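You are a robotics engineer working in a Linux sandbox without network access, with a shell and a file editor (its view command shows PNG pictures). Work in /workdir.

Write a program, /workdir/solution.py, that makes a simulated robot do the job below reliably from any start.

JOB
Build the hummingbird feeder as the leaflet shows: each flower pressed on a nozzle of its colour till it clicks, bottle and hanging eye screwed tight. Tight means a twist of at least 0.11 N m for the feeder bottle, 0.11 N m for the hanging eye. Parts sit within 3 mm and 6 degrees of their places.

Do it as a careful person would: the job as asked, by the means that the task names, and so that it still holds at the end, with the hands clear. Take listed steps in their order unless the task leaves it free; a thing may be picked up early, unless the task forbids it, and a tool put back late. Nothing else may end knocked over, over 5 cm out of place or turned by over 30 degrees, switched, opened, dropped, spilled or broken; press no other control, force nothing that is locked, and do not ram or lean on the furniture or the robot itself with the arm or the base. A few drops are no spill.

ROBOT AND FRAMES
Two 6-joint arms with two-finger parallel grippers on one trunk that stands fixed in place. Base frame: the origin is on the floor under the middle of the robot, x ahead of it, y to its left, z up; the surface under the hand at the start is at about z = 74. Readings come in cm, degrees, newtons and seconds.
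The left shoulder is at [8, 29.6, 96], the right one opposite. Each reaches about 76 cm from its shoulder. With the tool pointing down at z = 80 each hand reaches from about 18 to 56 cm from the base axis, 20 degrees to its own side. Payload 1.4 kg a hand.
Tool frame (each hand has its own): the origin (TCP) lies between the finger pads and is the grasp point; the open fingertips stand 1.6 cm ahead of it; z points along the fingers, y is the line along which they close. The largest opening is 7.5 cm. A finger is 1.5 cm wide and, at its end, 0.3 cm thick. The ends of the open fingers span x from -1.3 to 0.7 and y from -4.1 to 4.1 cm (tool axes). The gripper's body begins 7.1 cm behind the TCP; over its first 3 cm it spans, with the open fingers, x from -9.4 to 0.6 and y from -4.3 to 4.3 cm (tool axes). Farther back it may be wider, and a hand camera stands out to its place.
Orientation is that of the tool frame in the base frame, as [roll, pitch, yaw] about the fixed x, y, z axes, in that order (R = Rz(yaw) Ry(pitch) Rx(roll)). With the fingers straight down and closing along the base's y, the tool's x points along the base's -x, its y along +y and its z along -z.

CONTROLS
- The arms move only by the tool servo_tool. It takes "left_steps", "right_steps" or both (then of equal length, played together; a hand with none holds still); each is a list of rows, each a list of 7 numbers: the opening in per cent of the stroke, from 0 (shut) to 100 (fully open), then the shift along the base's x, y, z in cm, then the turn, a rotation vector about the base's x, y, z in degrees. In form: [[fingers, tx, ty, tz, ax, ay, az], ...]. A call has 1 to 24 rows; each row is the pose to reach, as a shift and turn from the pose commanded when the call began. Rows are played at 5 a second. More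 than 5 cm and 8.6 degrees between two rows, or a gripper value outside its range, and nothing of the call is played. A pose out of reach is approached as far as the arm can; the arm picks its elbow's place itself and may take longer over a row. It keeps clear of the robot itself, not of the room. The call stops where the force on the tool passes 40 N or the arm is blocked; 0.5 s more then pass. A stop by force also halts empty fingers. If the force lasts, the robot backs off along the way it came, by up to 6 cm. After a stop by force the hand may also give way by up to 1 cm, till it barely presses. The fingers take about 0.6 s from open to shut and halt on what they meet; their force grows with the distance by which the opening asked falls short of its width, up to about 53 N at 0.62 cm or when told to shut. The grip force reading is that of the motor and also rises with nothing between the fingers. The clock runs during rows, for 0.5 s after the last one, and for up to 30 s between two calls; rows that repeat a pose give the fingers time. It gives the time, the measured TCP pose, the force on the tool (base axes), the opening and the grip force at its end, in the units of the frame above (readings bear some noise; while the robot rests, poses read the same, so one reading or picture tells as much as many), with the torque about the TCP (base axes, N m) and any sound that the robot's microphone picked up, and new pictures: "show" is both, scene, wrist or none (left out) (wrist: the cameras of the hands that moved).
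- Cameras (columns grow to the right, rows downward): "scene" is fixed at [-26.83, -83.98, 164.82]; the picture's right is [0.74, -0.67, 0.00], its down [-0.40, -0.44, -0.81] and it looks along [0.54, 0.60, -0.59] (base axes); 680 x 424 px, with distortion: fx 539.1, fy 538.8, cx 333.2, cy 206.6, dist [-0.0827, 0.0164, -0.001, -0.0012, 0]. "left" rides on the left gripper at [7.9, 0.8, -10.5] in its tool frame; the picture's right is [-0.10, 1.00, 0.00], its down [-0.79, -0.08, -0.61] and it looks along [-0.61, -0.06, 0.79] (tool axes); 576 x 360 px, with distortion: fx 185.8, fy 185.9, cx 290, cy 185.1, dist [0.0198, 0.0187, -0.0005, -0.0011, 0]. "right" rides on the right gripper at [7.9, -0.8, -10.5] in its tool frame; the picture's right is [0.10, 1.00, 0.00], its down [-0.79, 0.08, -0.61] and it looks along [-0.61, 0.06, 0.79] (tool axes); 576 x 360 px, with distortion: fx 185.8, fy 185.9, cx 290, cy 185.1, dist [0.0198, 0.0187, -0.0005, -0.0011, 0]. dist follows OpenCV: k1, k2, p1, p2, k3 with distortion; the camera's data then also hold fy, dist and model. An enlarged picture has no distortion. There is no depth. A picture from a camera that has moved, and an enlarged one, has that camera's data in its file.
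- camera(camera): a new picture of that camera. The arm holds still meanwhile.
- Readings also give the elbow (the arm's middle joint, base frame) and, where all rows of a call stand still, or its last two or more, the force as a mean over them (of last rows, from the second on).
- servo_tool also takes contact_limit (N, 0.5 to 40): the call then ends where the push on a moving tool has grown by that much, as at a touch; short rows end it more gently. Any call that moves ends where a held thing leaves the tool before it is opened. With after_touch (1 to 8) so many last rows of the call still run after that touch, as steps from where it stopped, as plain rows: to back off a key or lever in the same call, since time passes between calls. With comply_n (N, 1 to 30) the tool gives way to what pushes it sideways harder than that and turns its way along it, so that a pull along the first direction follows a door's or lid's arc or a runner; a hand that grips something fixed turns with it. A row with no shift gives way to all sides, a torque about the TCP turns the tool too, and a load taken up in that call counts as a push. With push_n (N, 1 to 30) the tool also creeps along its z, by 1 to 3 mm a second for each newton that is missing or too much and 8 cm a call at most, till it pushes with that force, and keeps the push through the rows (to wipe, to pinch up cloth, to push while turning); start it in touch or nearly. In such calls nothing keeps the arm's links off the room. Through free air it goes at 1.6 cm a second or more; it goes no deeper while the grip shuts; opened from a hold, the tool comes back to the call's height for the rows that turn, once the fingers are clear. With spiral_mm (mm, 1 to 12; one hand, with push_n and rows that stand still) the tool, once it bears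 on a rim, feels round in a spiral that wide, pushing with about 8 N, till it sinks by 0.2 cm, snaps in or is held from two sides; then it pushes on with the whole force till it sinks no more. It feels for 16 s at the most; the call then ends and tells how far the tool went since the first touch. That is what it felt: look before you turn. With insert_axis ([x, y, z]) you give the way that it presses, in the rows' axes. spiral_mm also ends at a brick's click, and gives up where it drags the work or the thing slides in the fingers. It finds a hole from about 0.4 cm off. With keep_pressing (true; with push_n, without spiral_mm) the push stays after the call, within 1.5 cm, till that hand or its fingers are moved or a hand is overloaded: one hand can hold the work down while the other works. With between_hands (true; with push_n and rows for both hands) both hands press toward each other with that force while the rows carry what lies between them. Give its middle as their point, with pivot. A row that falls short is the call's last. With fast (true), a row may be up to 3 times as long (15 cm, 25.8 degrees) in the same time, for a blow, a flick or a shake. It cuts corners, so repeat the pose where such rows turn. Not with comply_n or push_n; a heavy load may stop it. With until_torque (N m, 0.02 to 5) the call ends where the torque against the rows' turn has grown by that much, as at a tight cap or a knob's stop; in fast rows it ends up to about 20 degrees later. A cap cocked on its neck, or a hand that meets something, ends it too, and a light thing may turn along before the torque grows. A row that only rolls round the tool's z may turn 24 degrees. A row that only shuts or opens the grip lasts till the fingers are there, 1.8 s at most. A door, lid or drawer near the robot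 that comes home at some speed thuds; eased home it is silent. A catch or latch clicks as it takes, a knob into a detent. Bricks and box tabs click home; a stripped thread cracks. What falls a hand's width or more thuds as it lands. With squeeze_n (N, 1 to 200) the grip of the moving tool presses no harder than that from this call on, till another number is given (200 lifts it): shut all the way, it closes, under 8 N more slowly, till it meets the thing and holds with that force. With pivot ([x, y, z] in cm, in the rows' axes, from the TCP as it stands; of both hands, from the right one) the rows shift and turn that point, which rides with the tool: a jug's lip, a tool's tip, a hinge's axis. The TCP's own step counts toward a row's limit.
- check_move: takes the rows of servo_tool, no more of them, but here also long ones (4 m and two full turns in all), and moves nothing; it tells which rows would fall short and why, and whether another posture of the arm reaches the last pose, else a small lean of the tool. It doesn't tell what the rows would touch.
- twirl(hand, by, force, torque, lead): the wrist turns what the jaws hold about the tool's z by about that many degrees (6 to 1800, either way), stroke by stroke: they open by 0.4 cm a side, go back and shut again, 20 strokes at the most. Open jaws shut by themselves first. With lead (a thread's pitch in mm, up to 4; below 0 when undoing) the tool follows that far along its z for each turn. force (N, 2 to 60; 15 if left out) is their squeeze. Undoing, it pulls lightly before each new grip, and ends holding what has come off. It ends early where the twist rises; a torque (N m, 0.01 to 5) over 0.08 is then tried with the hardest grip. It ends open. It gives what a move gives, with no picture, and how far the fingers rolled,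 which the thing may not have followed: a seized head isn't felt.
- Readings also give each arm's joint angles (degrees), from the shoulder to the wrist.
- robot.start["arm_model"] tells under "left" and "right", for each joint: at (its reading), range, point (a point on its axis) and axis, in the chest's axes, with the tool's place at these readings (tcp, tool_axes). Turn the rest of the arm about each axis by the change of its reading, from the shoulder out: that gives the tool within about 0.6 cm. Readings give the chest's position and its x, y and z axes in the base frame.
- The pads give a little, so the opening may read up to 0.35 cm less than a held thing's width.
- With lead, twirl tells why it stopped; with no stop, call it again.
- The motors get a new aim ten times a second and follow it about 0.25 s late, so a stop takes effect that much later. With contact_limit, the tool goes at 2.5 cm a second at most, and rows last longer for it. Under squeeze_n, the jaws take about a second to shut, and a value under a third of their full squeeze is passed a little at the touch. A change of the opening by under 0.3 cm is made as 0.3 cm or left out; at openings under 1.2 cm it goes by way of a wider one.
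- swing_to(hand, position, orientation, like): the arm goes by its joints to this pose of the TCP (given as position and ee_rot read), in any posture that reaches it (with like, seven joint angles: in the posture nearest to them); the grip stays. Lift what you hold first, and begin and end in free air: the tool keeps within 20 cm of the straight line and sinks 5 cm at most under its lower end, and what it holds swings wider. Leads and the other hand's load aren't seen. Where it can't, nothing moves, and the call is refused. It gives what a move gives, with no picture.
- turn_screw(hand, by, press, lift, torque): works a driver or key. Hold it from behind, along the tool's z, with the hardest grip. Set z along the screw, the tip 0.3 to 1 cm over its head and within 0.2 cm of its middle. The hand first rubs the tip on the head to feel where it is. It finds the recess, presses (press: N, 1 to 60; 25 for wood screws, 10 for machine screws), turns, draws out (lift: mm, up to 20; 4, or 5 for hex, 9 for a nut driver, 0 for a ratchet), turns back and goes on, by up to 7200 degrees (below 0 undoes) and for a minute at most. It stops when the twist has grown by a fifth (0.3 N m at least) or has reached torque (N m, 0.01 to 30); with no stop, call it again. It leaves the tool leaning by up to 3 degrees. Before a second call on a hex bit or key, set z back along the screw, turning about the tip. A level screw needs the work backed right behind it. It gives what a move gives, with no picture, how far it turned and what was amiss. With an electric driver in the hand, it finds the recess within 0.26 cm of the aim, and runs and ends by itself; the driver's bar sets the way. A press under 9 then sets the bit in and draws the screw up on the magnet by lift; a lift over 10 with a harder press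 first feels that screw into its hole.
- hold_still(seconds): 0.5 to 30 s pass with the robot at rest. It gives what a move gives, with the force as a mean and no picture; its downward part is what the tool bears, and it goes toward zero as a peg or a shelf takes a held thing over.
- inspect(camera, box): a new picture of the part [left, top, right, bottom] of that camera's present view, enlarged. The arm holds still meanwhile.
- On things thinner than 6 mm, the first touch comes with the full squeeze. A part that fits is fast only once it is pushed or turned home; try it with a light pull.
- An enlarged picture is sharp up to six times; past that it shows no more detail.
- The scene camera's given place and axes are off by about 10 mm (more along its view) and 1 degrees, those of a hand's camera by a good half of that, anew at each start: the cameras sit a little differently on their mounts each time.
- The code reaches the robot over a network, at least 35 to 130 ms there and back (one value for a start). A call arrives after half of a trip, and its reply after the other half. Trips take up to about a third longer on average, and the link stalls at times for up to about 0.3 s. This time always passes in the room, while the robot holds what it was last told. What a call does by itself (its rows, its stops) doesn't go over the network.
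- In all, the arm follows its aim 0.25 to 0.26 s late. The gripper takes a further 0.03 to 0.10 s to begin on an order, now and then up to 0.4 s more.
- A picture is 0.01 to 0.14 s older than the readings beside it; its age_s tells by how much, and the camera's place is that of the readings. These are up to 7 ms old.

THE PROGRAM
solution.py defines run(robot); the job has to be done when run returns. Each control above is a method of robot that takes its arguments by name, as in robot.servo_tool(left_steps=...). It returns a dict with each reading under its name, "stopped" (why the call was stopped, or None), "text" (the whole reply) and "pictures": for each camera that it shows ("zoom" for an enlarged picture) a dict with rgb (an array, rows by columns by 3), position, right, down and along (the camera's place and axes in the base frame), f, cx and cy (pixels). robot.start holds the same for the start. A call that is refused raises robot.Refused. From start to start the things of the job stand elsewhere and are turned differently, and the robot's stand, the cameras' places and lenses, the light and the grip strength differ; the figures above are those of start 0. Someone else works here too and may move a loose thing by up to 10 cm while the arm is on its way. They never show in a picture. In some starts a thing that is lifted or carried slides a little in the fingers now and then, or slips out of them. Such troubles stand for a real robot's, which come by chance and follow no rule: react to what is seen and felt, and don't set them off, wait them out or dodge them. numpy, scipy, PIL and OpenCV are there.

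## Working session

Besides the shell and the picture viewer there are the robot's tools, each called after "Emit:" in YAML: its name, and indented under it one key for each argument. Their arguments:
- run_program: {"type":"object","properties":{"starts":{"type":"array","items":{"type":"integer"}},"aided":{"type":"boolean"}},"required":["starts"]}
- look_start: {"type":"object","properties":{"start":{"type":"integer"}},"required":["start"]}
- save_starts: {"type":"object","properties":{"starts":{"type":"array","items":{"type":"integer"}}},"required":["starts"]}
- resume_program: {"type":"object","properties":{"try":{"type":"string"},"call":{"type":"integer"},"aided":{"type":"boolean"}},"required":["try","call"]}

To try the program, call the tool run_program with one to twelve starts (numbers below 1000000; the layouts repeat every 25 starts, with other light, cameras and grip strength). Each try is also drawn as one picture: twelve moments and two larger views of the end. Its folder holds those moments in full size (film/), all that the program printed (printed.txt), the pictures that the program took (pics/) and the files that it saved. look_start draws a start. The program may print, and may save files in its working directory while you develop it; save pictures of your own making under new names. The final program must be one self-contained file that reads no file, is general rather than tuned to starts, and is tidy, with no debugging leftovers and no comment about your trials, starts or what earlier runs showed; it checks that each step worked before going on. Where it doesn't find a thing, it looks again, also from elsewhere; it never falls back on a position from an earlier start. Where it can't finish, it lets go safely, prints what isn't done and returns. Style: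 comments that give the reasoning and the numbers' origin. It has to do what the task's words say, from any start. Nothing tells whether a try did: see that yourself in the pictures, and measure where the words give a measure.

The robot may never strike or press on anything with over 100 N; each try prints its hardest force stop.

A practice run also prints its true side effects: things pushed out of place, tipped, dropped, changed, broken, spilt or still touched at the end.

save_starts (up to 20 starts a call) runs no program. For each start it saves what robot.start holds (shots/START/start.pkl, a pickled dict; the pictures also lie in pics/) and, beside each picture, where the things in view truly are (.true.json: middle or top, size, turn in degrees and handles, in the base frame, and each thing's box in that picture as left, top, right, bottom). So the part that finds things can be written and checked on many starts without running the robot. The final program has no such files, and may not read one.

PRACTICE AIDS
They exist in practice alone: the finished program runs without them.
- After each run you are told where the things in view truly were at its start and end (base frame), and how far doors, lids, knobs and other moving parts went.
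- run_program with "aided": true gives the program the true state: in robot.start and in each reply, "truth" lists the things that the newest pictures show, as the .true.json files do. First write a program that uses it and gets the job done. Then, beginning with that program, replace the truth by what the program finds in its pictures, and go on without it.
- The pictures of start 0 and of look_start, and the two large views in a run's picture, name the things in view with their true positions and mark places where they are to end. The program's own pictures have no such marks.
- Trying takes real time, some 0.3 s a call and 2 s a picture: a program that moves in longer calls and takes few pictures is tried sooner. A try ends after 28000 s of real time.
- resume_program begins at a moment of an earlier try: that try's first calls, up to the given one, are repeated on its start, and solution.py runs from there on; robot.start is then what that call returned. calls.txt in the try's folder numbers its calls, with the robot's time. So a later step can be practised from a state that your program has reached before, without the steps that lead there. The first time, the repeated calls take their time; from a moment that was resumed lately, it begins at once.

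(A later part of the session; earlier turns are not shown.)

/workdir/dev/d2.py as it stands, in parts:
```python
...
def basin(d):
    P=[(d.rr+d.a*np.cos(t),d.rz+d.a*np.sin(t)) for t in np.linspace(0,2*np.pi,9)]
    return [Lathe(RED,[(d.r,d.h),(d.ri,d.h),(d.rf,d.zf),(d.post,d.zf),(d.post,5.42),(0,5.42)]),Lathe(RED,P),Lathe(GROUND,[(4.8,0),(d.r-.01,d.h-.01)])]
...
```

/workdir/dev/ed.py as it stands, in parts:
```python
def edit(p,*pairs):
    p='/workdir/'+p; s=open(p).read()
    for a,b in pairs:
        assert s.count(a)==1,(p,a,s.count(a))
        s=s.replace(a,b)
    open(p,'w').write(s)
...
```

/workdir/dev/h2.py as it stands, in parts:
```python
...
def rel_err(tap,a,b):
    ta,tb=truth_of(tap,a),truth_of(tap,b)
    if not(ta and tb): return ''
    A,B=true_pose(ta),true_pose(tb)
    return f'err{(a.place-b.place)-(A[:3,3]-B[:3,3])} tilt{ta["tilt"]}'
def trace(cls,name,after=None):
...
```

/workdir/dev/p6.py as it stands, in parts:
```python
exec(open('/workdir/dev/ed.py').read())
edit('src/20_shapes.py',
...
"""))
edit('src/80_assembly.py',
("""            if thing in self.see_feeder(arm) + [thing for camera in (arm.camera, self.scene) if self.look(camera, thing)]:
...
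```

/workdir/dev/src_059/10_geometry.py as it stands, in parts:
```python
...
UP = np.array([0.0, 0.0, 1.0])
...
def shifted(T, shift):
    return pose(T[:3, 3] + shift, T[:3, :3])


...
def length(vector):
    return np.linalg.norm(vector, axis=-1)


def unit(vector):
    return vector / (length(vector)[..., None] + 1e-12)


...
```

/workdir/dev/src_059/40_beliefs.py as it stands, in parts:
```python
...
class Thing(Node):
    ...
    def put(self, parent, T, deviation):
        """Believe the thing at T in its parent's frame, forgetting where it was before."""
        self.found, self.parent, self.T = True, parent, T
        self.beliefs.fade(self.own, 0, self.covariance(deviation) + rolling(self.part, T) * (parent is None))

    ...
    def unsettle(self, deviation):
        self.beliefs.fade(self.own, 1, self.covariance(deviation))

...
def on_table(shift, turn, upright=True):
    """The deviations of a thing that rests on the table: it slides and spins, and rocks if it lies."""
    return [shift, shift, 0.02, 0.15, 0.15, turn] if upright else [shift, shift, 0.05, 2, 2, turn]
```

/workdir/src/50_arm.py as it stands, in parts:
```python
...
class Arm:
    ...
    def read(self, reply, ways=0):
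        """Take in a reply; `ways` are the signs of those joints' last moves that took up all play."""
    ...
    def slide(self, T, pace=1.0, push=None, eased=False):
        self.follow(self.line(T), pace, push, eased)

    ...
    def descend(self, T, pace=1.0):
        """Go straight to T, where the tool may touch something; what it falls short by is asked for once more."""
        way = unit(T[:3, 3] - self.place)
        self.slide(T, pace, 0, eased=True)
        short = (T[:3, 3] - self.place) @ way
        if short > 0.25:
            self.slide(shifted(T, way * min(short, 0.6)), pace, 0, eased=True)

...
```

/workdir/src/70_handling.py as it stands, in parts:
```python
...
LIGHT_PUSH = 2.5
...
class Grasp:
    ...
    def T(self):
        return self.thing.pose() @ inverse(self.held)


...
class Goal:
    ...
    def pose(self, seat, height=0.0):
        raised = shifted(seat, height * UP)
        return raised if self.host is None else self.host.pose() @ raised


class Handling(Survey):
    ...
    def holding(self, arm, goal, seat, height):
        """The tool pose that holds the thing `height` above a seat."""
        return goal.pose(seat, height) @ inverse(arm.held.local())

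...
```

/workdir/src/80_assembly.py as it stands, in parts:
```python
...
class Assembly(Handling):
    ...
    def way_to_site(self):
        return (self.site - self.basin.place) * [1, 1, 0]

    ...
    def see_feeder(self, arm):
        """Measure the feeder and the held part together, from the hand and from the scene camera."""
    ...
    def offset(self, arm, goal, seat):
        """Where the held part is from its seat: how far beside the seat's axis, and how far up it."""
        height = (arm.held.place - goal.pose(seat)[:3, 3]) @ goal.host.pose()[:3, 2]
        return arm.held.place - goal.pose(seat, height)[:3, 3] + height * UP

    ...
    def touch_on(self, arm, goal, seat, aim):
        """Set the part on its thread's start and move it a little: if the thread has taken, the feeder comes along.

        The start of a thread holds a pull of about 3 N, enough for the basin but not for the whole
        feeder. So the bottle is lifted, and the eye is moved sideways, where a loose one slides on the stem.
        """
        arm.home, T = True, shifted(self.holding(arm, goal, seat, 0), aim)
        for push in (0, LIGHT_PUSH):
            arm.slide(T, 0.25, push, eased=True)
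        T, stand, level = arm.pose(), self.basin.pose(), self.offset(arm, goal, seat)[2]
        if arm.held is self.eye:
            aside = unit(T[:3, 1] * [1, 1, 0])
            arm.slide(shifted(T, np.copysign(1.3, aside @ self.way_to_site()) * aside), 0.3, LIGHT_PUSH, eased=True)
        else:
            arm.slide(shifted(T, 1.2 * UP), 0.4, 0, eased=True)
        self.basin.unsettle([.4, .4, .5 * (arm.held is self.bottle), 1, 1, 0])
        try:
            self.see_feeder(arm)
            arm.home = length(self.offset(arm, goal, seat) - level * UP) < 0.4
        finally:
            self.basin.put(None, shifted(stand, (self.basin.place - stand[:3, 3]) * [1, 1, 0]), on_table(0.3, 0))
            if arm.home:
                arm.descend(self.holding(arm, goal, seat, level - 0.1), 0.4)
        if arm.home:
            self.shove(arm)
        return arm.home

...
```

```bash
cd /workdir; wc -l dev/h2.py dev/harness.py; sed -n 1,200p dev/h2.py | cut -c1-220
```

```text
   71 dev/h2.py
  123 dev/harness.py
  194 total

# ---- whole-job harness
import io
class Pk(pickle.Pickler):
    def persistent_id(s,o):
        if isinstance(o,Tap): return ('tap',)
        if isinstance(o,Part): return ('g',next(k for k,v in globals().items() if v is o))
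        if isinstance(o,type) and globals().get(o.__name__) is o and o.__name__!='Rotation': return ('g',o.__name__)
        if isinstance(o,np.ndarray):
            if o is STANDING: return ('g','STANDING')
            if o.ndim==3 and o.size>10000: return ('none',)
class Un(pickle.Unpickler):
    def persistent_load(s,p): return s.tap if p[0]=='tap' else None if p[0]=='none' else globals()[p[1]]
def save_job(job,tap,name,left):
    with open(f'cp_{name.replace(" ","_")}.pkl','wb') as f: Pk(f).dump((job,tap.n,left))
def load_job(path,tap):
    u=Un(open(path,'rb')); u.tap=tap; job,n,left=u.load()
    if tap is not None: tap.n=n
    return job,left
def truth_of(tap,thing):
    c=[t for t in tap.truth or [] if true_part(t) is thing.part]
    return min(c,key=lambda t:length(thing.middle-t['centre'])) if c else None
def rel_err(tap,a,b):
    ta,tb=truth_of(tap,a),truth_of(tap,b)
    if not(ta and tb): return ''
    A,B=true_pose(ta),true_pose(tb)
    return f'err{(a.place-b.place)-(A[:3,3]-B[:3,3])} tilt{ta["tilt"]}'
def trace(cls,name,after=None):
    f=getattr(cls,name)
    def g(s,*a,**k):
        tap=s.robot; desc=' '.join(getattr(x,'name',None) or getattr(x,'side',None) or (f'{x.thing.name} slant{x.slant:.0f} tilt{angle_between(x.T[:3,2],-UP):.0f} at{x.T[:3,3].round().astype(int)}' if isinstance(x,Grasp)
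        if after is None: print(f'  [{tap.n}] {name} {desc}')
        r=f(s,*a,**k)
        if after: print(f'  [{tap.n}] {name} {desc}',after(s,tap,r,*a))
        return r
    setattr(cls,name,g)
def instrument():
    for n in('pick','fetch','draw','pinch','recover','put_away','regrip'): trace(Assembly,n)
    trace(Assembly,'close_on',lambda s,tap,r,arm,g:f'gap {arm.gap}')
    trace(Assembly,'carry',lambda s,tap,r,arm,g:f'q{arm.q.round().astype(int)} tilt{angle_between(arm.pose()[:3,2],-UP):.0f} slid{s.beliefs.x[arm.held.own]}')
    trace(Assembly,'align',lambda s,tap,r,arm,goal,seat,*a:f'off{s.offset(arm,goal,seat)} '+rel_err(tap,arm.held,goal.host))
    for n in('slip_on','press_on','touch_on'): trace(Assembly,n,lambda s,tap,r,arm,goal,seat,aim:f'{r} off{s.offset(arm,goal,seat)} F{tap.last[arm.side+"_force"]} '+(rel_err(tap,arm.held,goal.host) if arm.held.part in TH
    trace(Assembly,'tighten',lambda s,tap,r,*a:f'twist {r:.3f}')
    f0=Bench.turn_cover
    def tc(s,v):
        r=f0(s,v)
        if r: print('  cover turned',v.n)
        return r
    Bench.turn_cover=tc
    trace(Assembly,'height_of',lambda s,tap,r,arm,t:f'{r:.2f} '+rel_err(tap,t,t.parent))
    trace(Assembly,'shove',lambda s,tap,r,*a:f'{r} way{s.way_to_site()}')
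    trace(Assembly,'tell_nozzles',lambda s,tap,r,*a:'')
    trace(Assembly,'set_down',lambda s,tap,r,*a:'')
    trace(Assembly,'stroke',lambda s,tap,r,arm,thing,host,push:f'push{push} {r} z{arm.place[2]:.2f} {s.turned[BOTTLE]}/{s.turned[EYE]}')
def whole(robot,resume=None,stop=None,hook=None):
    tap=Tap(robot); install(tap); instrument()
    if resume: job,left=load_job(resume,tap)
    else: job=Assembly(tap); left=len(job.steps())
    if resume and not hasattr(job,'strip'): job.strip=(-35,40); job.nozzles_told=True
    if hook: hook(job,tap)
    steps=job.steps()[-left:]
    while steps:
        name=steps[0][0]; print('STEP',name,'call',tap.n,'clock',tap.clock)
        if not job.attempt(*steps[0]): break
        steps.pop(0); save_job(job,tap,name,len(steps)); print('DONE',name,'call',tap.n)
        if name.startswith('find') and tap.truth: compare(job,tap)
        if name==stop: break
    if not steps or name!=stop: job.clear_hands()
    if not steps: print('risen' if job.cover_risen() else 'seated')
    job.picture(job.scene,apply(job.basin.pose(),grid([-9,9],[-9,9],[0,25])))
    print('END left:',[s[0] for s in steps],'calls',tap.n,'clock',tap.clock)
```

```bash
cd /workdir; cp -r src dev/src_062; python3 - <<'E'
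exec(open('/workdir/dev/ed.py').read())
edit('src/80_assembly.py',
("""        T, stand, level = arm.pose(), self.basin.pose(), self.offset(arm, goal, seat)[2]
        if arm.held is self.eye:
            aside = unit(T[:3, 1] * [1, 1, 0])
            arm.slide(shifted(T, np.copysign(1.3, aside @ self.way_to_site()) * aside), 0.3, LIGHT_PUSH, eased=True)
        else:
            arm.slide(shifted(T, 1.2 * UP), 0.4, 0, eased=True)
        self.basin.unsettle([.4, .4, .5 * (arm.held is self.bottle), 1, 1, 0])
        try:
            self.see_feeder(arm)
            arm.home = length(self.offset(arm, goal, seat) - level * UP) < 0.4
        finally:
            self.basin.put(None, shifted(stand, (self.basin.place - stand[:3, 3]) * [1, 1, 0]), on_table(0.3, 0))
            if arm.home:
                arm.descend(self.holding(arm, goal, seat, level - 0.1), 0.4)
""",
"""        T, stand, before = arm.pose(), self.basin.pose(), self.offset(arm, goal, seat)
        if arm.held is self.eye:
            aside = unit(T[:3, 1] * [1, 1, 0]) * np.copysign(1, T[:3, 1] @ self.way_to_site())
            # Friction takes up to a cm from the move, so it is drawn out until the hand has truly gone aside.
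            for reach in (1.3, 1.7, 2.1):
                if (arm.place - T[:3, 3]) @ aside < 0.9:
                    arm.slide(shifted(T, reach * aside), 0.3, LIGHT_PUSH, eased=True)
        else:
            arm.slide(shifted(T, 1.2 * UP), 0.4, 0, eased=True)
        self.basin.unsettle([.5, .5, .5 * (arm.held is self.bottle), 1, 1, 0])
        try:
            self.see_feeder(arm)
            # Even so the feeder stays back a little, by the play in the thread and the give of the pads.
            arm.home = length(self.offset(arm, goal, seat) - before) < max(0.4, 0.6 * length(arm.place - T[:3, 3]))
        finally:
            self.basin.put(None, shifted(stand, (self.basin.place - stand[:3, 3]) * [1, 1, 0]), on_table(0.3, 0))
            if arm.home:
                arm.descend(self.holding(arm, goal, seat, before[2] - 0.1), 0.4)
"""))
s=open('dev/h2.py').read()
s=s.replace("    trace(Assembly,'tighten'","""    o0=Assembly.offset
    def off(s,arm,goal,seat):
        r=o0(s,arm,goal,seat)
        import sys
        if sys._getframe(1).f_code.co_name=='touch_on': print(f'  [{s.robot.n}] chk {arm.held.name} off{r} hand{arm.place} '+rel_err(s.robot,arm.held,goal.host))
        return r
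    Assembly.offset=off
    trace(Assembly,'tighten'""",1)
open('dev/h2.py','w').write(s)
E
dev/mk f1.py; awk 'length>120' src/*.py | head; grep -n "touch_on" runs/062_*/log.txt | cut -c1-200
```

```text
runs/062_start512/log.txt:900:  [398] touch_on right    True off[ 0.07  0.29 -0.21] F[2.0, 0.8, 2.7] err[ 0.06  0.39 -0.19] tilt0
runs/062_start512/log.txt:1236:  [592] touch_on right    True off[ 0.05  0.08 -0.13] F[-1.6, 1.9, -0.2] err[-0.01 -0.01 -0.13] tilt0
runs/062_start514/log.txt:971:  [411] touch_on right    True off[ 0.07  0.22 -0.05] F[2.3, 2.1, 3.1] err[ 0.07  0.23 -0.03] tilt0
runs/062_start514/log.txt:1267:  [581] touch_on right    True off[-0.05  0.01 -0.15] F[2.1, 3.4, 0.0] err[ 0.06  0.27 -0.05] tilt0
runs/062_start519/log.txt:984:  [422] touch_on right    True off[0.05 0.22 0.08] F[3.5, 2.0, 2.6] err[0.17 0.52 0.1 ] tilt1
runs/062_start519/log.txt:1340:  [634] touch_on right    True off[-0.1   0.02 -0.19] F[3.3, 1.2, -1.5] err[-0.13  0.16 -0.09] tilt0
runs/062_start522/log.txt:1009:  [412] touch_on left    True off[-0.02 -0.25 -0.13] F[3.3, -5.7, -0.3] err[-0.02 -0.23 -0.11] tilt0
runs/062_start522/log.txt:1378:  [626] touch_on right    True off[-0.07  0.06 -0.07] F[1.9, -0.1, -0.3] err[ 0.    0.21 -0.27] tilt1
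runs/062_start523/log.txt:967:  [408] touch_on left    True off[-0.13 -0.09 -0.13] F[3.2, -5.5, 0.4] err[-0.22 -0.08 -0.11] tilt0
runs/062_start523/log.txt:1295:  [607] touch_on right    False off[ 0.87 -0.08 -0.06] F[-3.0, 0.2, 3.3] err[ 0.46  0.02 -0.06] tilt2
runs/062_start523/log.txt:1334:  [622] touch_on right    True off[ 0.14 -0.19 -0.21] F[3.0, 1.8, 0.7] err[ 0.3  -0.12 -0.11] tilt1
runs/062_start537/log.txt:922:  [393] touch_on right    True off[ 0.29  0.32 -0.05] F[0.1, -0.1, 1.6] err[ 0.5   0.65 -0.03] tilt1
runs/062_start537/log.txt:1249:  [580] touch_on right    False off[ 0.43  0.07 -0.06] F[-4.3, 0.5, 0.6] err[ 0.27 -0.   -0.06] tilt1
runs/062_start537/log.txt:1301:  [601] touch_on right    True off[0.04 0.01 0.34] F[2.4, 0.3, -0.5] err[ 0.06  0.46 -0.06] tilt2
runs/062_start537/log.txt:1392:  [643] touch_on right    True off[ 0.02 -0.16 -0.11] F[-0.6, 5.2, -0.6] err[ 0.02 -0.15 -0.11] tilt0
```

Emit:
run_program:
  starts: [536,537,538,539,540,541,542,543,545,546,547,548]
  aided: true

```text
start 536: the program ran to its end; ended at 1059 s after 674 calls; force stops 0; side effects: none; picture: runs/063_start536/film.png
truly, at the start (base frame, cm): feeder basin middle [38.1, -2.0, 76.7], turned 98.0 degrees; feeder cover middle [59.1, -5.6, 74.9], turned -139.0 degrees; rain hood middle [69.1, -41.7, 75.7], turned 175.0 degrees; ant cup middle [51.8, -40.9, 75.0], turned -108.0 degrees; yellow feeder flower middle [48.9, 29.3, 75.0], turned 145.0 degrees; white feeder flower middle [37.8, 34.1, 75.0], turned -48.0 degrees; yellow feeder flower middle [61.3, 18.7, 75.0], turned 61.0 degrees; white feeder flower middle [58.1, 25.1, 75.0], turned -35.0 degrees; yellow feeder flower middle [41.6, 18.7, 75.0], turned -102.0 degrees; white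 feeder flower middle [60.3, 9.6, 75.0], turned 97.0 degrees; feeder bottle middle [48.7, -25.6, 76.8], turned 10.0 degrees; hanging eye middle [42.7, -16.6, 74.9], turned -151.0 degrees
truly, at the end (base frame, cm): feeder basin middle [30.9, -9.2, 76.7], turned 7.0 degrees; feeder cover middle [30.8, -9.2, 77.5], turned -90.0 degrees; rain hood middle [30.9, -9.2, 90.5], turned -52.0 degrees; ant cup middle [30.9, -9.2, 93.2], turned -25.0 degrees; yellow feeder flower middle [30.8, -14.1, 78.0], turned 81.0 degrees; white feeder flower middle [35.1, -11.7, 78.0], turned 106.0 degrees; yellow feeder flower middle [26.6, -6.8, 78.0], turned -97.0 degrees; white feeder flower middle [30.8, -4.3, 78.0], turned 44.0 degrees; yellow feeder flower middle [35.1, -6.8, 78.0], turned 144.0 degrees; white feeder flower middle [26.6, -11.7, 78.0], turned -11.0 degrees; feeder bottle middle [30.9, -9.2, 86.7], turned -22.0 degrees; hanging eye middle [30.9, -9.2, 96.2], turned 112.0 degrees
END left: [] calls 674 clock 1058.6
stat {'route': [62.0, 4.0], 'servo_tool': [456.0, 2835.0], 'inspect': [138.0, 190.0], 'fit': [861.0, 44.0], 'camera': [80.0, 111.0]} real 3217

start 537: the program ran to its end; ended at 1202 s after 728 calls; force stops 0; side effects: none; picture: runs/063_start537/film.png
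truly, at the start (base frame, cm): feeder basin middle [57.8, -4.5, 76.7], turned 115.0 degrees; feeder cover middle [40.5, 23.5, 74.9], turned 76.0 degrees; rain hood middle [60.6, -26.9, 75.7], turned 105.0 degrees; ant cup middle [44.6, -20.5, 75.0], turned 18.0 degrees; yellow feeder flower middle [41.2, 37.7, 75.0], turned -88.0 degrees; white feeder flower middle [56.9, 14.0, 75.0], turned -174.0 degrees; yellow feeder flower middle [41.1, -2.9, 75.0], turned 178.0 degrees; white feeder flower middle [66.5, 22.4, 75.0], turned 130.0 degrees; yellow feeder flower middle [65.5, 42.7, 75.0], turned 81.0 degrees; white feeder flower middle [52.9, 33.5, 75.0], turned 5.0 degrees; feeder bottle middle [43.5, -49.7, 76.8], turned 135.0 degrees; hanging eye middle [45.9, -31.2, 74.9], turned 42.0 degrees
truly, at the end (base frame, cm): feeder basin middle [28.8, -8.1, 76.7], turned -144.0 degrees; feeder cover middle [28.8, -8.1, 77.5], turned -30.0 degrees; rain hood middle [28.9, -8.1, 90.5], turned 92.0 degrees; ant cup middle [28.9, -8.1, 93.2], turned -166.0 degrees; yellow feeder flower middle [28.8, -3.2, 78.0], turned 155.0 degrees; white feeder flower middle [28.8, -13.0, 78.0], turned 94.0 degrees; yellow feeder flower middle [24.6, -10.6, 78.0], turned 153.0 degrees; white feeder flower middle [24.5, -5.7, 78.0], turned 31.0 degrees; yellow feeder flower middle [33.1, -10.6, 78.0], turned 59.0 degrees; white feeder flower middle [33.0, -5.7, 78.0], turned -124.0 degrees; feeder bottle middle [28.8, -8.1, 86.7], turned 130.0 degrees; hanging eye middle [28.8, -8.1, 96.2], turned -62.0 degrees
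END left: [] calls 728 clock 1201.9
stat {'route': [66.0, 5.0], 'servo_tool': [503.0, 3067.0], 'inspect': [144.0, 206.0], 'fit': [884.0, 48.0], 'camera': [81.0, 115.0]} real 3474

start 538: the program ran to its end; ended at 1211 s after 697 calls; force stops 0; side effects: none; picture: runs/063_start538/film.png
truly, at the start (base frame, cm): feeder basin middle [44.9, -8.9, 76.7], turned -8.0 degrees; feeder cover middle [36.0, 17.2, 74.9], turned -67.0 degrees; rain hood middle [57.4, -30.5, 75.7], turned -12.0 degrees; ant cup middle [39.9, -45.0, 75.0], turned -122.0 degrees; yellow feeder flower middle [46.7, 30.3, 75.0], turned 168.0 degrees; white feeder flower middle [66.1, 22.3, 75.0], turned -131.0 degrees; yellow feeder flower middle [58.3, 18.7, 75.0], turned 16.0 degrees; white feeder flower middle [52.3, 15.0, 75.0], turned 173.0 degrees; yellow feeder flower middle [50.7, 20.4, 75.0], turned -26.0 degrees; white feeder flower middle [48.2, 43.0, 75.0], turned -179.0 degrees; feeder bottle middle [63.1, 2.1, 76.8], turned 69.0 degrees; hanging eye middle [43.0, -23.7, 74.9], turned -165.0 degrees; table football ball middle [50.2, -51.4, 76.3], turned 90.0 degrees; small wooden dish middle [50.5, -51.8, 75.4], turned -79.0 degrees
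truly, at the end (base frame, cm): feeder basin middle [29.4, -10.6, 76.7], turned -102.0 degrees; feeder cover middle [29.4, -10.5, 77.5], turned 135.0 degrees; rain hood middle [29.4, -10.6, 90.5], turned 136.0 degrees; ant cup middle [29.4, -10.6, 93.2], turned 42.0 degrees; yellow feeder flower middle [34.1, -9.2, 78.0], turned 26.0 degrees; white feeder flower middle [30.6, -5.7, 78.0], turned 90.0 degrees; yellow feeder flower middle [25.9, -7.0, 78.0], turned -147.0 degrees; white feeder flower middle [24.7, -11.8, 78.0], turned 37.0 degrees; yellow feeder flower middle [28.2, -15.2, 78.0], turned -139.0 degrees; white feeder flower middle [32.9, -13.9, 78.0], turned -24.0 degrees; feeder bottle middle [29.4, -10.6, 86.7], turned 137.0 degrees; hanging eye middle [29.4, -10.6, 96.2], turned -76.0 degrees
END left: [] calls 697 clock 1210.9
stat {'route': [62.0, 5.0], 'servo_tool': [475.0, 3241.0], 'inspect': [142.0, 208.0], 'fit': [914.0, 50.0], 'camera': [80.0, 122.0]} real 3658

start 539: the program ran to its end; ended at 1100 s after 671 calls; force stops 1, the hardest at 40 N; side effects: none; picture: runs/063_start539/film.png
truly, at the start (base frame, cm): feeder basin middle [43.4, -3.4, 76.7], turned 84.0 degrees; feeder cover middle [45.1, 38.5, 74.9], turned 167.0 degrees; rain hood middle [63.7, -19.4, 75.7], turned 8.0 degrees; ant cup middle [42.5, -34.5, 75.0], turned -129.0 degrees; yellow feeder flower middle [27.1, 15.2, 75.0], turned -46.0 degrees; white feeder flower middle [73.0, 18.5, 75.0], turned -28.0 degrees; yellow feeder flower middle [53.3, 11.3, 75.0], turned -115.0 degrees; white feeder flower middle [61.2, 39.6, 75.0], turned 158.0 degrees; yellow feeder flower middle [45.4, 23.7, 75.0], turned -167.0 degrees; white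 feeder flower middle [58.0, 3.0, 75.0], turned -150.0 degrees; feeder bottle middle [44.6, -19.5, 76.8], turned -171.0 degrees; hanging eye middle [35.9, -51.2, 74.9], turned 137.0 degrees
truly, at the end (base frame, cm): feeder basin middle [31.4, -10.0, 76.7], turned 139.0 degrees; feeder cover middle [31.4, -10.0, 77.5], turned 120.0 degrees; rain hood middle [31.4, -10.0, 90.5], turned -153.0 degrees; ant cup middle [31.4, -10.0, 93.2], turned 93.0 degrees; yellow feeder flower middle [29.0, -5.8, 78.0], turned -26.0 degrees; white feeder flower middle [26.5, -10.0, 78.0], turned -115.0 degrees; yellow feeder flower middle [28.9, -14.2, 78.0], turned -154.0 degrees; white feeder flower middle [33.8, -14.3, 78.0], turned 82.0 degrees; yellow feeder flower middle [36.3, -10.1, 78.0], turned -120.0 degrees; white feeder flower middle [33.9, -5.8, 78.0], turned 149.0 degrees; feeder bottle middle [31.4, -10.0, 86.7], turned 123.0 degrees; hanging eye middle [31.4, -10.0, 96.2], turned -74.0 degrees
END left: [] calls 671 clock 1099.6
stat {'route': [67.0, 5.0], 'servo_tool': [457.0, 3083.0], 'inspect': [136.0, 191.0], 'fit': [858.0, 44.0], 'camera': [78.0, 113.0]} real 3469

start 540: the program ran to its end; ended at 1075 s after 663 calls; force stops 0; side effects: none; picture: runs/063_start540/film.png
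truly, at the start (base frame, cm): feeder basin middle [47.7, -26.2, 76.7], turned 87.0 degrees; feeder cover middle [29.0, -15.9, 74.9], turned -7.0 degrees; rain hood middle [48.2, -44.9, 75.7], turned -176.0 degrees; ant cup middle [35.5, -59.9, 75.0], turned -125.0 degrees; yellow feeder flower middle [49.1, 12.2, 75.0], turned 157.0 degrees; white feeder flower middle [55.0, 15.9, 75.0], turned 133.0 degrees; yellow feeder flower middle [33.5, 11.3, 75.0], turned 45.0 degrees; white feeder flower middle [70.0, 10.2, 75.0], turned -136.0 degrees; yellow feeder flower middle [48.7, -1.7, 75.0], turned -173.0 degrees; white feeder flower middle [54.6, -13.4, 75.0], turned -113.0 degrees; feeder bottle middle [30.9, -40.4, 76.8], turned 3.0 degrees; hanging eye middle [67.6, -45.3, 74.9], turned -61.0 degrees; table football ball middle [52.0, -59.6, 76.3], turned 43.0 degrees; small wooden dish middle [52.0, -60.1, 75.4], turned -126.0 degrees
truly, at the end (base frame, cm): feeder basin middle [29.8, -5.9, 76.7], turned 61.0 degrees; feeder cover middle [29.8, -5.9, 77.5], turned -72.0 degrees; rain hood middle [29.8, -5.9, 90.5], turned -17.0 degrees; ant cup middle [29.8, -5.9, 93.2], turned 0.0 degrees; yellow feeder flower middle [31.3, -10.5, 78.0], turned 70.0 degrees; white feeder flower middle [26.5, -9.5, 78.0], turned 41.0 degrees; yellow feeder flower middle [33.0, -2.2, 78.0], turned -54.0 degrees; white feeder flower middle [28.2, -1.2, 78.0], turned 102.0 degrees; yellow feeder flower middle [25.0, -4.9, 78.0], turned -129.0 degrees; white feeder flower middle [34.6, -6.9, 78.0], turned -49.0 degrees; hanging eye middle [29.8, -5.9, 96.2], turned -63.0 degrees
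END left: [] calls 663 clock 1074.7
stat {'route': [62.0, 5.0], 'servo_tool': [447.0, 2943.0], 'inspect': [137.0, 193.0], 'fit': [925.0, 42.0], 'camera': [79.0, 109.0]} real 3325

start 541: the program ran to its end; ended at 1169 s after 691 calls; force stops 0; side effects: none; picture: runs/063_start541/film.png
truly, at the start (base frame, cm): feeder basin middle [50.5, -11.0, 76.7], turned -90.0 degrees; feeder cover middle [53.1, 9.4, 74.9], turned 5.0 degrees; rain hood middle [63.1, -37.3, 75.7], turned 92.0 degrees; ant cup middle [29.8, -18.7, 75.0], turned -81.0 degrees; yellow feeder flower middle [67.5, 7.4, 75.0], turned -166.0 degrees; white feeder flower middle [64.1, -7.8, 75.0], turned 123.0 degrees; yellow feeder flower middle [41.9, 6.5, 75.0], turned -75.0 degrees; white feeder flower middle [55.3, 33.2, 75.0], turned 92.0 degrees; yellow feeder flower middle [70.5, 15.4, 75.0], turned -106.0 degrees; white feeder flower middle [44.6, 21.0, 75.0], turned 84.0 degrees; feeder bottle middle [51.3, -26.2, 76.8], turned -38.0 degrees; hanging eye middle [39.2, -26.3, 74.9], turned -104.0 degrees
truly, at the end (base frame, cm): feeder basin middle [29.6, -5.6, 76.7], turned 105.0 degrees; feeder cover middle [29.7, -5.6, 77.5], turned -30.0 degrees; rain hood middle [29.7, -5.6, 90.5], turned -147.0 degrees; ant cup middle [29.7, -5.6, 93.2], turned -58.0 degrees; yellow feeder flower middle [25.4, -8.0, 78.0], turned 52.0 degrees; white feeder flower middle [29.7, -10.5, 78.0], turned 50.0 degrees; yellow feeder flower middle [33.9, -8.0, 78.0], turned 135.0 degrees; white feeder flower middle [25.4, -3.1, 78.0], turned -98.0 degrees; yellow feeder flower middle [29.6, -0.7, 78.0], turned -166.0 degrees; white feeder flower middle [33.9, -3.1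, 78.0], turned -62.0 degrees; feeder bottle middle [29.6, -5.6, 86.7], turned -107.0 degrees; hanging eye middle [29.6, -5.6, 96.2], turned 119.0 degrees
END left: [] calls 691 clock 1168.3
stat {'route': [68.0, 6.0], 'servo_tool': [472.0, 3026.0], 'inspect': [139.0, 218.0], 'fit': [939.0, 52.0], 'camera': [80.0, 123.0]} real 3458

start 542: the program ran to its end; ended at 1127 s after 672 calls; force stops 0; side effects: none; picture: runs/063_start542/film.png
truly, at the start (base frame, cm): feeder basin middle [61.2, -4.6, 76.7], turned 114.0 degrees; feeder cover middle [63.9, 16.1, 74.9], turned -94.0 degrees; rain hood middle [65.6, -31.1, 75.7], turned -109.0 degrees; ant cup middle [40.2, -30.2, 75.0], turned -166.0 degrees; yellow feeder flower middle [28.8, 18.2, 75.0], turned -78.0 degrees; white feeder flower middle [47.4, 14.7, 75.0], turned 15.0 degrees; yellow feeder flower middle [44.1, 22.1, 75.0], turned -140.0 degrees; white feeder flower middle [54.7, 39.7, 75.0], turned -117.0 degrees; yellow feeder flower middle [39.9, 30.7, 75.0], turned 19.0 degrees; white feeder flower middle [52.8, 13.9, 75.0], turned -9.0 degrees; feeder bottle middle [44.8, -20.8, 76.8], turned 177.0 degrees; hanging eye middle [45.3, -9.0, 74.9], turned -108.0 degrees
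truly, at the end (base frame, cm): feeder basin middle [29.6, -8.2, 76.7], turned 62.0 degrees; feeder cover middle [29.6, -8.2, 77.5], turned 160.0 degrees; rain hood middle [29.6, -8.2, 90.5], turned 35.0 degrees; ant cup middle [29.6, -8.2, 93.2], turned -22.0 degrees; yellow feeder flower middle [33.4, -5.1, 78.0], turned -168.0 degrees; white feeder flower middle [34.2, -9.9, 78.0], turned -24.0 degrees; yellow feeder flower middle [30.4, -13.0, 78.0], turned 101.0 degrees; white feeder flower middle [25.8, -11.3, 78.0], turned 114.0 degrees; yellow feeder flower middle [25.0, -6.5, 78.0], turned -5.0 degrees; white feeder flower middle [28.8, -3.3, 78.0], turned -53.0 degrees; feeder bottle middle [29.6, -8.2, 86.7], turned -151.0 degrees; hanging eye middle [29.6, -8.2, 96.2], turned -58.0 degrees
END left: [] calls 672 clock 1126.4
stat {'route': [57.0, 5.0], 'servo_tool': [462.0, 2956.0], 'inspect': [133.0, 212.0], 'fit': [888.0, 46.0], 'camera': [77.0, 120.0]} real 3369

start 543: the program ran to its end; ended at 1140 s after 691 calls; force stops 0; side effects: none; picture: runs/063_start543/film.png
truly, at the start (base frame, cm): feeder basin middle [43.1, -5.8, 76.7], turned 114.0 degrees; feeder cover middle [54.8, 16.6, 74.9], turned -2.0 degrees; rain hood middle [62.4, -30.2, 75.7], turned -114.0 degrees; ant cup middle [48.1, -22.4, 75.0], turned -68.0 degrees; yellow feeder flower middle [67.1, 5.1, 75.0], turned -66.0 degrees; white feeder flower middle [68.5, 31.8, 75.0], turned -144.0 degrees; yellow feeder flower middle [44.4, 20.6, 75.0], turned -102.0 degrees; white feeder flower middle [50.7, 40.4, 75.0], turned 15.0 degrees; yellow feeder flower middle [66.7, 17.3, 75.0], turned -180.0 degrees; white feeder flower middle [34.0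, 25.3, 75.0], turned 69.0 degrees; feeder bottle middle [63.2, -8.3, 76.8], turned -106.0 degrees; hanging eye middle [45.0, -50.9, 74.9], turned -118.0 degrees
truly, at the end (base frame, cm): feeder basin middle [32.8, -11.1, 76.7], turned 53.0 degrees; feeder cover middle [32.8, -11.0, 77.5], turned 111.0 degrees; rain hood middle [32.9, -11.1, 90.5], turned 38.0 degrees; ant cup middle [32.9, -11.1, 93.2], turned 58.0 degrees; yellow feeder flower middle [29.7, -14.8, 78.0], turned -163.0 degrees; white feeder flower middle [28.0, -10.2, 78.0], turned 66.0 degrees; yellow feeder flower middle [37.6, -11.8, 78.0], turned 114.0 degrees; white feeder flower middle [34.6, -15.6, 78.0], turned -31.0 degrees; yellow feeder flower middle [31.1, -6.4, 78.0], turned 92.0 degrees; white feeder flower middle [35.9, -7.2, 78.0], turned -81.0 degrees; feeder bottle middle [32.8, -11.1, 86.7], turned 90.0 degrees; hanging eye middle [32.8, -11.1, 96.2], turned -77.0 degrees
END left: [] calls 691 clock 1139.9
stat {'route': [63.0, 5.0], 'servo_tool': [468.0, 3129.0], 'inspect': [142.0, 202.0], 'fit': [962.0, 51.0], 'camera': [81.0, 118.0]} real 3538

start 545: the program ran to its end; ended at 1295 s after 813 calls; force stops 0; side effects: none; picture: runs/063_start545/film.png
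truly, at the start (base frame, cm): feeder basin middle [34.1, 4.5, 76.7], turned -11.0 degrees; feeder cover middle [60.5, 3.6, 74.9], turned 152.0 degrees; rain hood middle [63.9, -15.9, 75.7], turned 3.0 degrees; ant cup middle [38.4, -31.7, 75.0], turned 163.0 degrees; yellow feeder flower middle [38.3, 43.9, 75.0], turned -5.0 degrees; white feeder flower middle [49.1, 24.7, 75.0], turned -131.0 degrees; yellow feeder flower middle [55.5, 21.9, 75.0], turned -17.0 degrees; white feeder flower middle [67.7, 26.7, 75.0], turned -148.0 degrees; yellow feeder flower middle [42.9, 27.4, 75.0], turned -65.0 degrees; white feeder flower middle [66.1, 19.4, 75.0], turned -60.0 degrees; feeder bottle middle [49.3, -29.0, 76.8], turned 70.0 degrees; hanging eye middle [50.1, -10.1, 74.9], turned 83.0 degrees; table football ball middle [56.7, -36.6, 76.3], turned 79.0 degrees; small wooden dish middle [57.0, -37.0, 75.4], turned -90.0 degrees
truly, at the end (base frame, cm): feeder basin middle [29.7, -12.1, 76.7], turned -67.0 degrees; feeder cover middle [29.7, -12.0, 77.5], turned 52.0 degrees; rain hood middle [29.7, -12.1, 90.5], turned 168.0 degrees; ant cup middle [29.7, -12.1, 93.2], turned -22.0 degrees; yellow feeder flower middle [32.8, -8.2, 78.0], turned -163.0 degrees; white feeder flower middle [34.6, -12.7, 78.0], turned 96.0 degrees; yellow feeder flower middle [24.9, -11.3, 78.0], turned -10.0 degrees; white feeder flower middle [26.7, -15.9, 78.0], turned 127.0 degrees; yellow feeder flower middle [31.6, -16.6, 78.0], turned -71.0 degrees; white feeder flower middle [27.9, -7.5, 78.0], turned -155.0 degrees; feeder bottle middle [29.7, -12.1, 86.7], turned -29.0 degrees; hanging eye middle [29.7, -12.1, 96.2], turned -78.0 degrees
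END left: [] calls 813 clock 1295.0
stat {'route': [76.0, 9.0], 'servo_tool': [537.0, 3365.0], 'inspect': [175.0, 233.0], 'fit': [1200.0, 65.0], 'camera': [101.0, 134.0]} real 3847

start 546: the program ran to its end; ended at 1126 s after 685 calls; force stops 0; side effects: none; picture: runs/063_start546/film.png
truly, at the start (base frame, cm): feeder basin middle [49.2, -6.6, 76.7], turned -175.0 degrees; feeder cover middle [51.2, 15.1, 74.9], turned 4.0 degrees; rain hood middle [61.2, -33.4, 75.7], turned 103.0 degrees; ant cup middle [48.1, -31.5, 75.0], turned -27.0 degrees; yellow feeder flower middle [40.9, 39.4, 75.0], turned -98.0 degrees; white feeder flower middle [59.3, 37.5, 75.0], turned 7.0 degrees; yellow feeder flower middle [30.6, 2.8, 75.0], turned -155.0 degrees; white feeder flower middle [64.0, 25.2, 75.0], turned -131.0 degrees; yellow feeder flower middle [37.4, 30.1, 75.0], turned -103.0 degrees; white feeder flower middle [51.3, 34.5, 75.0], turned 78.0 degrees; feeder bottle middle [40.9, -51.8, 76.8], turned -36.0 degrees; hanging eye middle [31.0, -22.6, 74.9], turned -47.0 degrees
truly, at the end (base frame, cm): feeder basin middle [30.4, -9.3, 76.7], turned 133.0 degrees; feeder cover middle [30.4, -9.3, 77.5], turned -63.0 degrees; rain hood middle [30.5, -9.3, 90.5], turned -107.0 degrees; ant cup middle [30.4, -9.3, 93.2], turned 53.0 degrees; yellow feeder flower middle [25.5, -9.1, 78.0], turned -117.0 degrees; white feeder flower middle [27.8, -13.5, 78.0], turned -84.0 degrees; yellow feeder flower middle [32.7, -13.7, 78.0], turned 149.0 degrees; white feeder flower middle [28.1, -5.0, 78.0], turned -110.0 degrees; yellow feeder flower middle [33.0, -5.2, 78.0], turned 140.0 degrees; white feeder flower middle [35.3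, -9.5, 78.0], turned -84.0 degrees; hanging eye middle [30.4, -9.3, 96.2], turned -64.0 degrees
END left: [] calls 685 clock 1124.8
stat {'route': [63.0, 5.0], 'servo_tool': [455.0, 2923.0], 'inspect': [146.0, 230.0], 'fit': [962.0, 47.0], 'camera': [84.0, 136.0]} real 3377

start 547: the program ran to its end; ended at 1270 s after 747 calls; force stops 0; side effects: none; picture: runs/063_start547/film.png
truly, at the start (base frame, cm): feeder basin middle [43.8, -6.9, 76.7], turned -92.0 degrees; feeder cover middle [35.0, 17.5, 74.9], turned 68.0 degrees; rain hood middle [64.9, -6.0, 75.7], turned 34.0 degrees; ant cup middle [25.2, -19.4, 75.0], turned -23.0 degrees; yellow feeder flower middle [59.3, 45.5, 75.0], turned 54.0 degrees; white feeder flower middle [45.5, 35.1, 75.0], turned 59.0 degrees; yellow feeder flower middle [47.0, 23.1, 75.0], turned -86.0 degrees; white feeder flower middle [50.1, 46.2, 75.0], turned 32.0 degrees; yellow feeder flower middle [67.2, 30.0, 75.0], turned -43.0 degrees; white feeder flower middle [39.9, 43.4, 75.0], turned 168.0 degrees; feeder bottle middle [66.2, 12.9, 76.8], turned -120.0 degrees; hanging eye middle [67.2, -18.9, 74.9], turned 24.0 degrees; table football ball middle [47.0, -40.7, 76.3], turned 63.0 degrees
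truly, at the end (base frame, cm): feeder basin middle [30.2, -7.9, 76.7], turned -140.0 degrees; feeder cover middle [30.2, -7.9, 77.5], turned -34.0 degrees; rain hood middle [30.2, -7.9, 90.5], turned 175.0 degrees; ant cup middle [30.2, -7.9, 93.2], turned -63.0 degrees; yellow feeder flower middle [25.8, -10.1, 78.0], turned -96.0 degrees; white feeder flower middle [26.1, -5.2, 78.0], turned -134.0 degrees; yellow feeder flower middle [30.5, -3.0, 78.0], turned 161.0 degrees; white feeder flower middle [29.9, -12.8, 78.0], turned -15.0 degrees; yellow feeder flower middle [34.2, -10.6, 78.0], turned -108.0 degrees; white feeder flower middle [34.6, -5.7, 78.0], turned 18.0 degrees; feeder bottle middle [30.2, -7.9, 86.7], turned 38.0 degrees; hanging eye middle [30.2, -7.9, 96.2], turned 120.0 degrees
END left: [] calls 747 clock 1269.8
stat {'route': [66.0, 6.0], 'servo_tool': [499.0, 3205.0], 'inspect': [159.0, 267.0], 'fit': [1238.0, 71.0], 'camera': [89.0, 132.0]} real 3714

start 548: the program ran to its end; ended at 1268 s after 742 calls; force stops 0; side effects: none; picture: runs/063_start548/film.png
truly, at the start (base frame, cm): feeder basin middle [40.7, -9.9, 76.7], turned -8.0 degrees; feeder cover middle [38.2, 24.1, 74.9], turned 159.0 degrees; rain hood middle [61.9, 0.2, 75.7], turned -106.0 degrees; ant cup middle [50.9, -27.7, 75.0], turned -90.0 degrees; yellow feeder flower middle [65.5, 14.7, 75.0], turned 159.0 degrees; white feeder flower middle [58.5, 39.5, 75.0], turned 127.0 degrees; yellow feeder flower middle [56.7, 18.6, 75.0], turned -97.0 degrees; white feeder flower middle [46.7, 3.5, 75.0], turned -103.0 degrees; yellow feeder flower middle [71.0, 12.3, 75.0], turned 97.0 degrees; white feeder flower middle [62.5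, 22.2, 75.0], turned -84.0 degrees; feeder bottle middle [63.7, -29.1, 76.8], turned 46.0 degrees; hanging eye middle [29.0, -33.0, 74.9], turned 46.0 degrees
truly, at the end (base frame, cm): feeder basin middle [30.6, -9.9, 76.7], turned 14.0 degrees; feeder cover middle [30.7, -9.9, 77.5], turned 122.0 degrees; rain hood middle [30.6, -10.0, 90.5], turned 45.0 degrees; ant cup middle [30.6, -10.0, 93.2], turned -171.0 degrees; yellow feeder flower middle [35.6, -9.8, 78.0], turned -157.0 degrees; white feeder flower middle [25.8, -10.1, 78.0], turned -46.0 degrees; yellow feeder flower middle [28.1, -5.8, 78.0], turned 115.0 degrees; white feeder flower middle [33.0, -5.6, 78.0], turned -95.0 degrees; yellow feeder flower middle [28.3, -14.2, 78.0], turned 150.0 degrees; white feeder flower middle [33.2, -14.1, 78.0], turned -173.0 degrees; feeder bottle middle [30.6, -9.9, 86.7], turned -137.0 degrees; hanging eye middle [30.6, -9.9, 96.2], turned -65.0 degrees
END left: [] calls 742 clock 1267.2
stat {'route': [74.0, 6.0], 'servo_tool': [513.0, 3077.0], 'inspect': [144.0, 197.0], 'fit': [962.0, 50.0], 'camera': [85.0, 125.0]} real 3491
```

```bash
cd /workdir; dev/sum 063; python3 - <<'E'
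import re,glob,numpy as np
def vec(s): return np.array([float(x) for x in s.split()])
for d in sorted(glob.glob('runs/063_*')):
    L=[l for l in open(d+'/log.txt') if ' chk ' in l or 'touch_on' in l]
    for a,b,c in zip(L[0::3],L[1::3],L[2::3]):
        A=[vec(x) for x in re.findall(r'\[([-0-9. e]+)\]',a)[1:]]; B=[vec(x) for x in re.findall(r'\[([-0-9. e]+)\]',b)[1:]]
        print(d[-3:],a.split()[3], 'travel %.2f change %.2f'%(np.linalg.norm(B[1]-A[1]),np.linalg.norm(B[0]-A[0])),'True' in c, 'before',A[0],'true',(A[0]-A[2]).round(2) if len(A)>2 else '')
E
```

```text
== 063_start536 snaps 6 other-sounds[] twist 0.205 0.210  False 1 turned 0 seated draws 0 pinch 0
737:bottle: the bottle has left the right hand
   [317] servo_tool stopped in row 6 (right hand): the held thing left the tool; the commanded pose is now the measured one {}
== 063_start537 snaps 6 other-sounds[] twist 0.180 0.180  False 0 turned 0 seated draws 0 pinch 0
== 063_start538 snaps 6 other-sounds[] twist 0.235 0.190  False 0 turned 0 seated draws 0 pinch 0
== 063_start539 snaps 6 other-sounds[] twist 0.220 0.210  False 0 turned 1 seated draws 0 pinch 0
341:yellow flower 3: the fingers met something beside the yellow flower
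1359:hanging eye: the right hand was stopped: stopped in row 11 (right hand): the force on the tool passed its limit at 40 N (the readings are from after the st
   [645] servo_tool stopped in row 11 (right hand): the force on the tool passed its limit at 40 N (the readings are from after the stop); the commanded pose is
== 063_start540 snaps 6 other-sounds[] twist 0.190 0.230  False 0 turned 1 seated draws 0 pinch 0
== 063_start541 snaps 6 other-sounds[] twist 0.200 0.230  False 0 turned 0 seated draws 0 pinch 0
== 063_start542 snaps 6 other-sounds[] twist 0.195 0.230  False 0 turned 0 seated draws 0 pinch 0
== 063_start543 snaps 6 other-sounds[] twist 0.210 0.230  False 0 turned 0 seated draws 0 pinch 0
== 063_start545 snaps 6 other-sounds[] twist 0.225 0.225  False 0 turned 0 seated draws 0 pinch 0
147:basin: the basin is not where it was
465:yellow flower 3: the feeder is not where it was
== 063_start546 snaps 6 other-sounds[] twist 0.225 0.220  False 0 turned 0 seated draws 0 pinch 0
166:basin: the basin is not where it was
== 063_start547 snaps 6 other-sounds[ 1 'heard': 'thud' ] twist 0.300 0.220  False 0 turned 1 seated draws 0 pinch 0
1186:hanging eye: the hanging eye is not on the feeder
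== 063_start548 snaps 6 other-sounds[] twist 0.225 0.230  False 0 turned 0 seated draws 0 pinch 0
185:cover: the cover is not where it was
702:white flower 3: the fingers met something beside the white flower
536 off[-0.09 travel 0.96 change 0.11 True before [-0.09  0.1  -0.19] true [-0.02  0.09  0.08]
536 eye travel 1.20 change 0.27 True before [-0.11  0.04 -0.24] true [0.01 0.07 0.  ]
537 off[-0.04 travel 0.87 change 0.09 True before [-0.04  0.04 -0.17] true [-0.01 -0.01 -0.02]
537 eye travel 1.22 change 0.17 True before [-0.1   0.09 -0.04] true [ 0.06 -0.08 -0.1 ]
538 off[ travel 0.80 change 0.15 True before [ 0.   -0.14  0.01] true [-0.16 -0.23  0.08]
538 eye travel 0.90 change 0.13 True before [-0.04 -0.04 -0.21] true [-0.01 -0.26  0.11]
539 off[-0.01 travel 0.86 change 0.04 True before [-0.01  0.02 -0.01] true [-0.01 -0.01 -0.02]
539 eye travel 0.77 change 0.19 True before [-0.02 -0.09 -0.18] true [ 0.02 -0.08  0.  ]
540 off[-0.03 travel 1.03 change 0.04 True before [-0.03  0.04 -0.2 ] true [0.04 0.05 0.08]
540 eye travel 1.00 change 0.12 True before [-0.03  0.02 -0.21] true [ 0.14 -0.14  0.  ]
541 off[ travel 0.85 change 0.15 True before [ 0.02  0.11 -0.14] true [ 0.13 -0.09  0.08]
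541 eye travel 1.37 change 0.13 True before [-0.1   0.11 -0.2 ] true [0. 0. 0.]
542 off[ travel 1.01 change 0.09 True before [ 0.01  0.09 -0.23] true [ 0.02 -0.2  -0.02]
542 eye travel 0.89 change 0.11 True before [-0.04 -0.03 -0.14] true [ 0.03 -0.11  0.  ]
543 off[-0.03 travel 0.88 change 0.10 True before [-0.03  0.08 -0.06] true [-0.05 -0.07  0.08]
543 eye travel 1.06 change 0.17 True before [ 0.09 -0.07 -0.24] true [ 0.1  -0.22  0.  ]
545 off[ travel 0.55 change 0.10 True before [ 0.   -0.02 -0.16] true [-0.02 -0.01 -0.02]
545 eye travel 1.02 change 0.14 True before [-0.07  0.09 -0.09] true [ 0.04 -0.12  0.  ]
546 off[-0.05 travel 1.02 change 0.06 True before [-0.05 -0.02 -0.18] true [ 0.    0.06 -0.02]
546 eye travel 0.86 change 0.19 True before [-0.11  0.01 -0.19] true [ 0.22 -0.11  0.  ]
547 off[-0.16 travel 0.59 change 0.20 True before [-0.16 -0.02 -0.19] true [ 0.1   0.   -0.02]
547 eye travel 1.51 change 0.27 True before [-0.08 -0.   -0.22] true [-0.1  -0.52  0.13]
547 eye travel 1.09 change 0.28 True before [-0.06 -0.09 -0.23] true [ 0.03 -0.18  0.  ]
548 off[-0.11 travel 0.65 change 0.24 True before [-0.11 -0.13 -0.14] true [0.09 0.09 0.08]
548 eye travel 0.89 change 0.21 True before [-0.1  -0.01 -0.2 ] true [0.   0.12 0.  ]
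```

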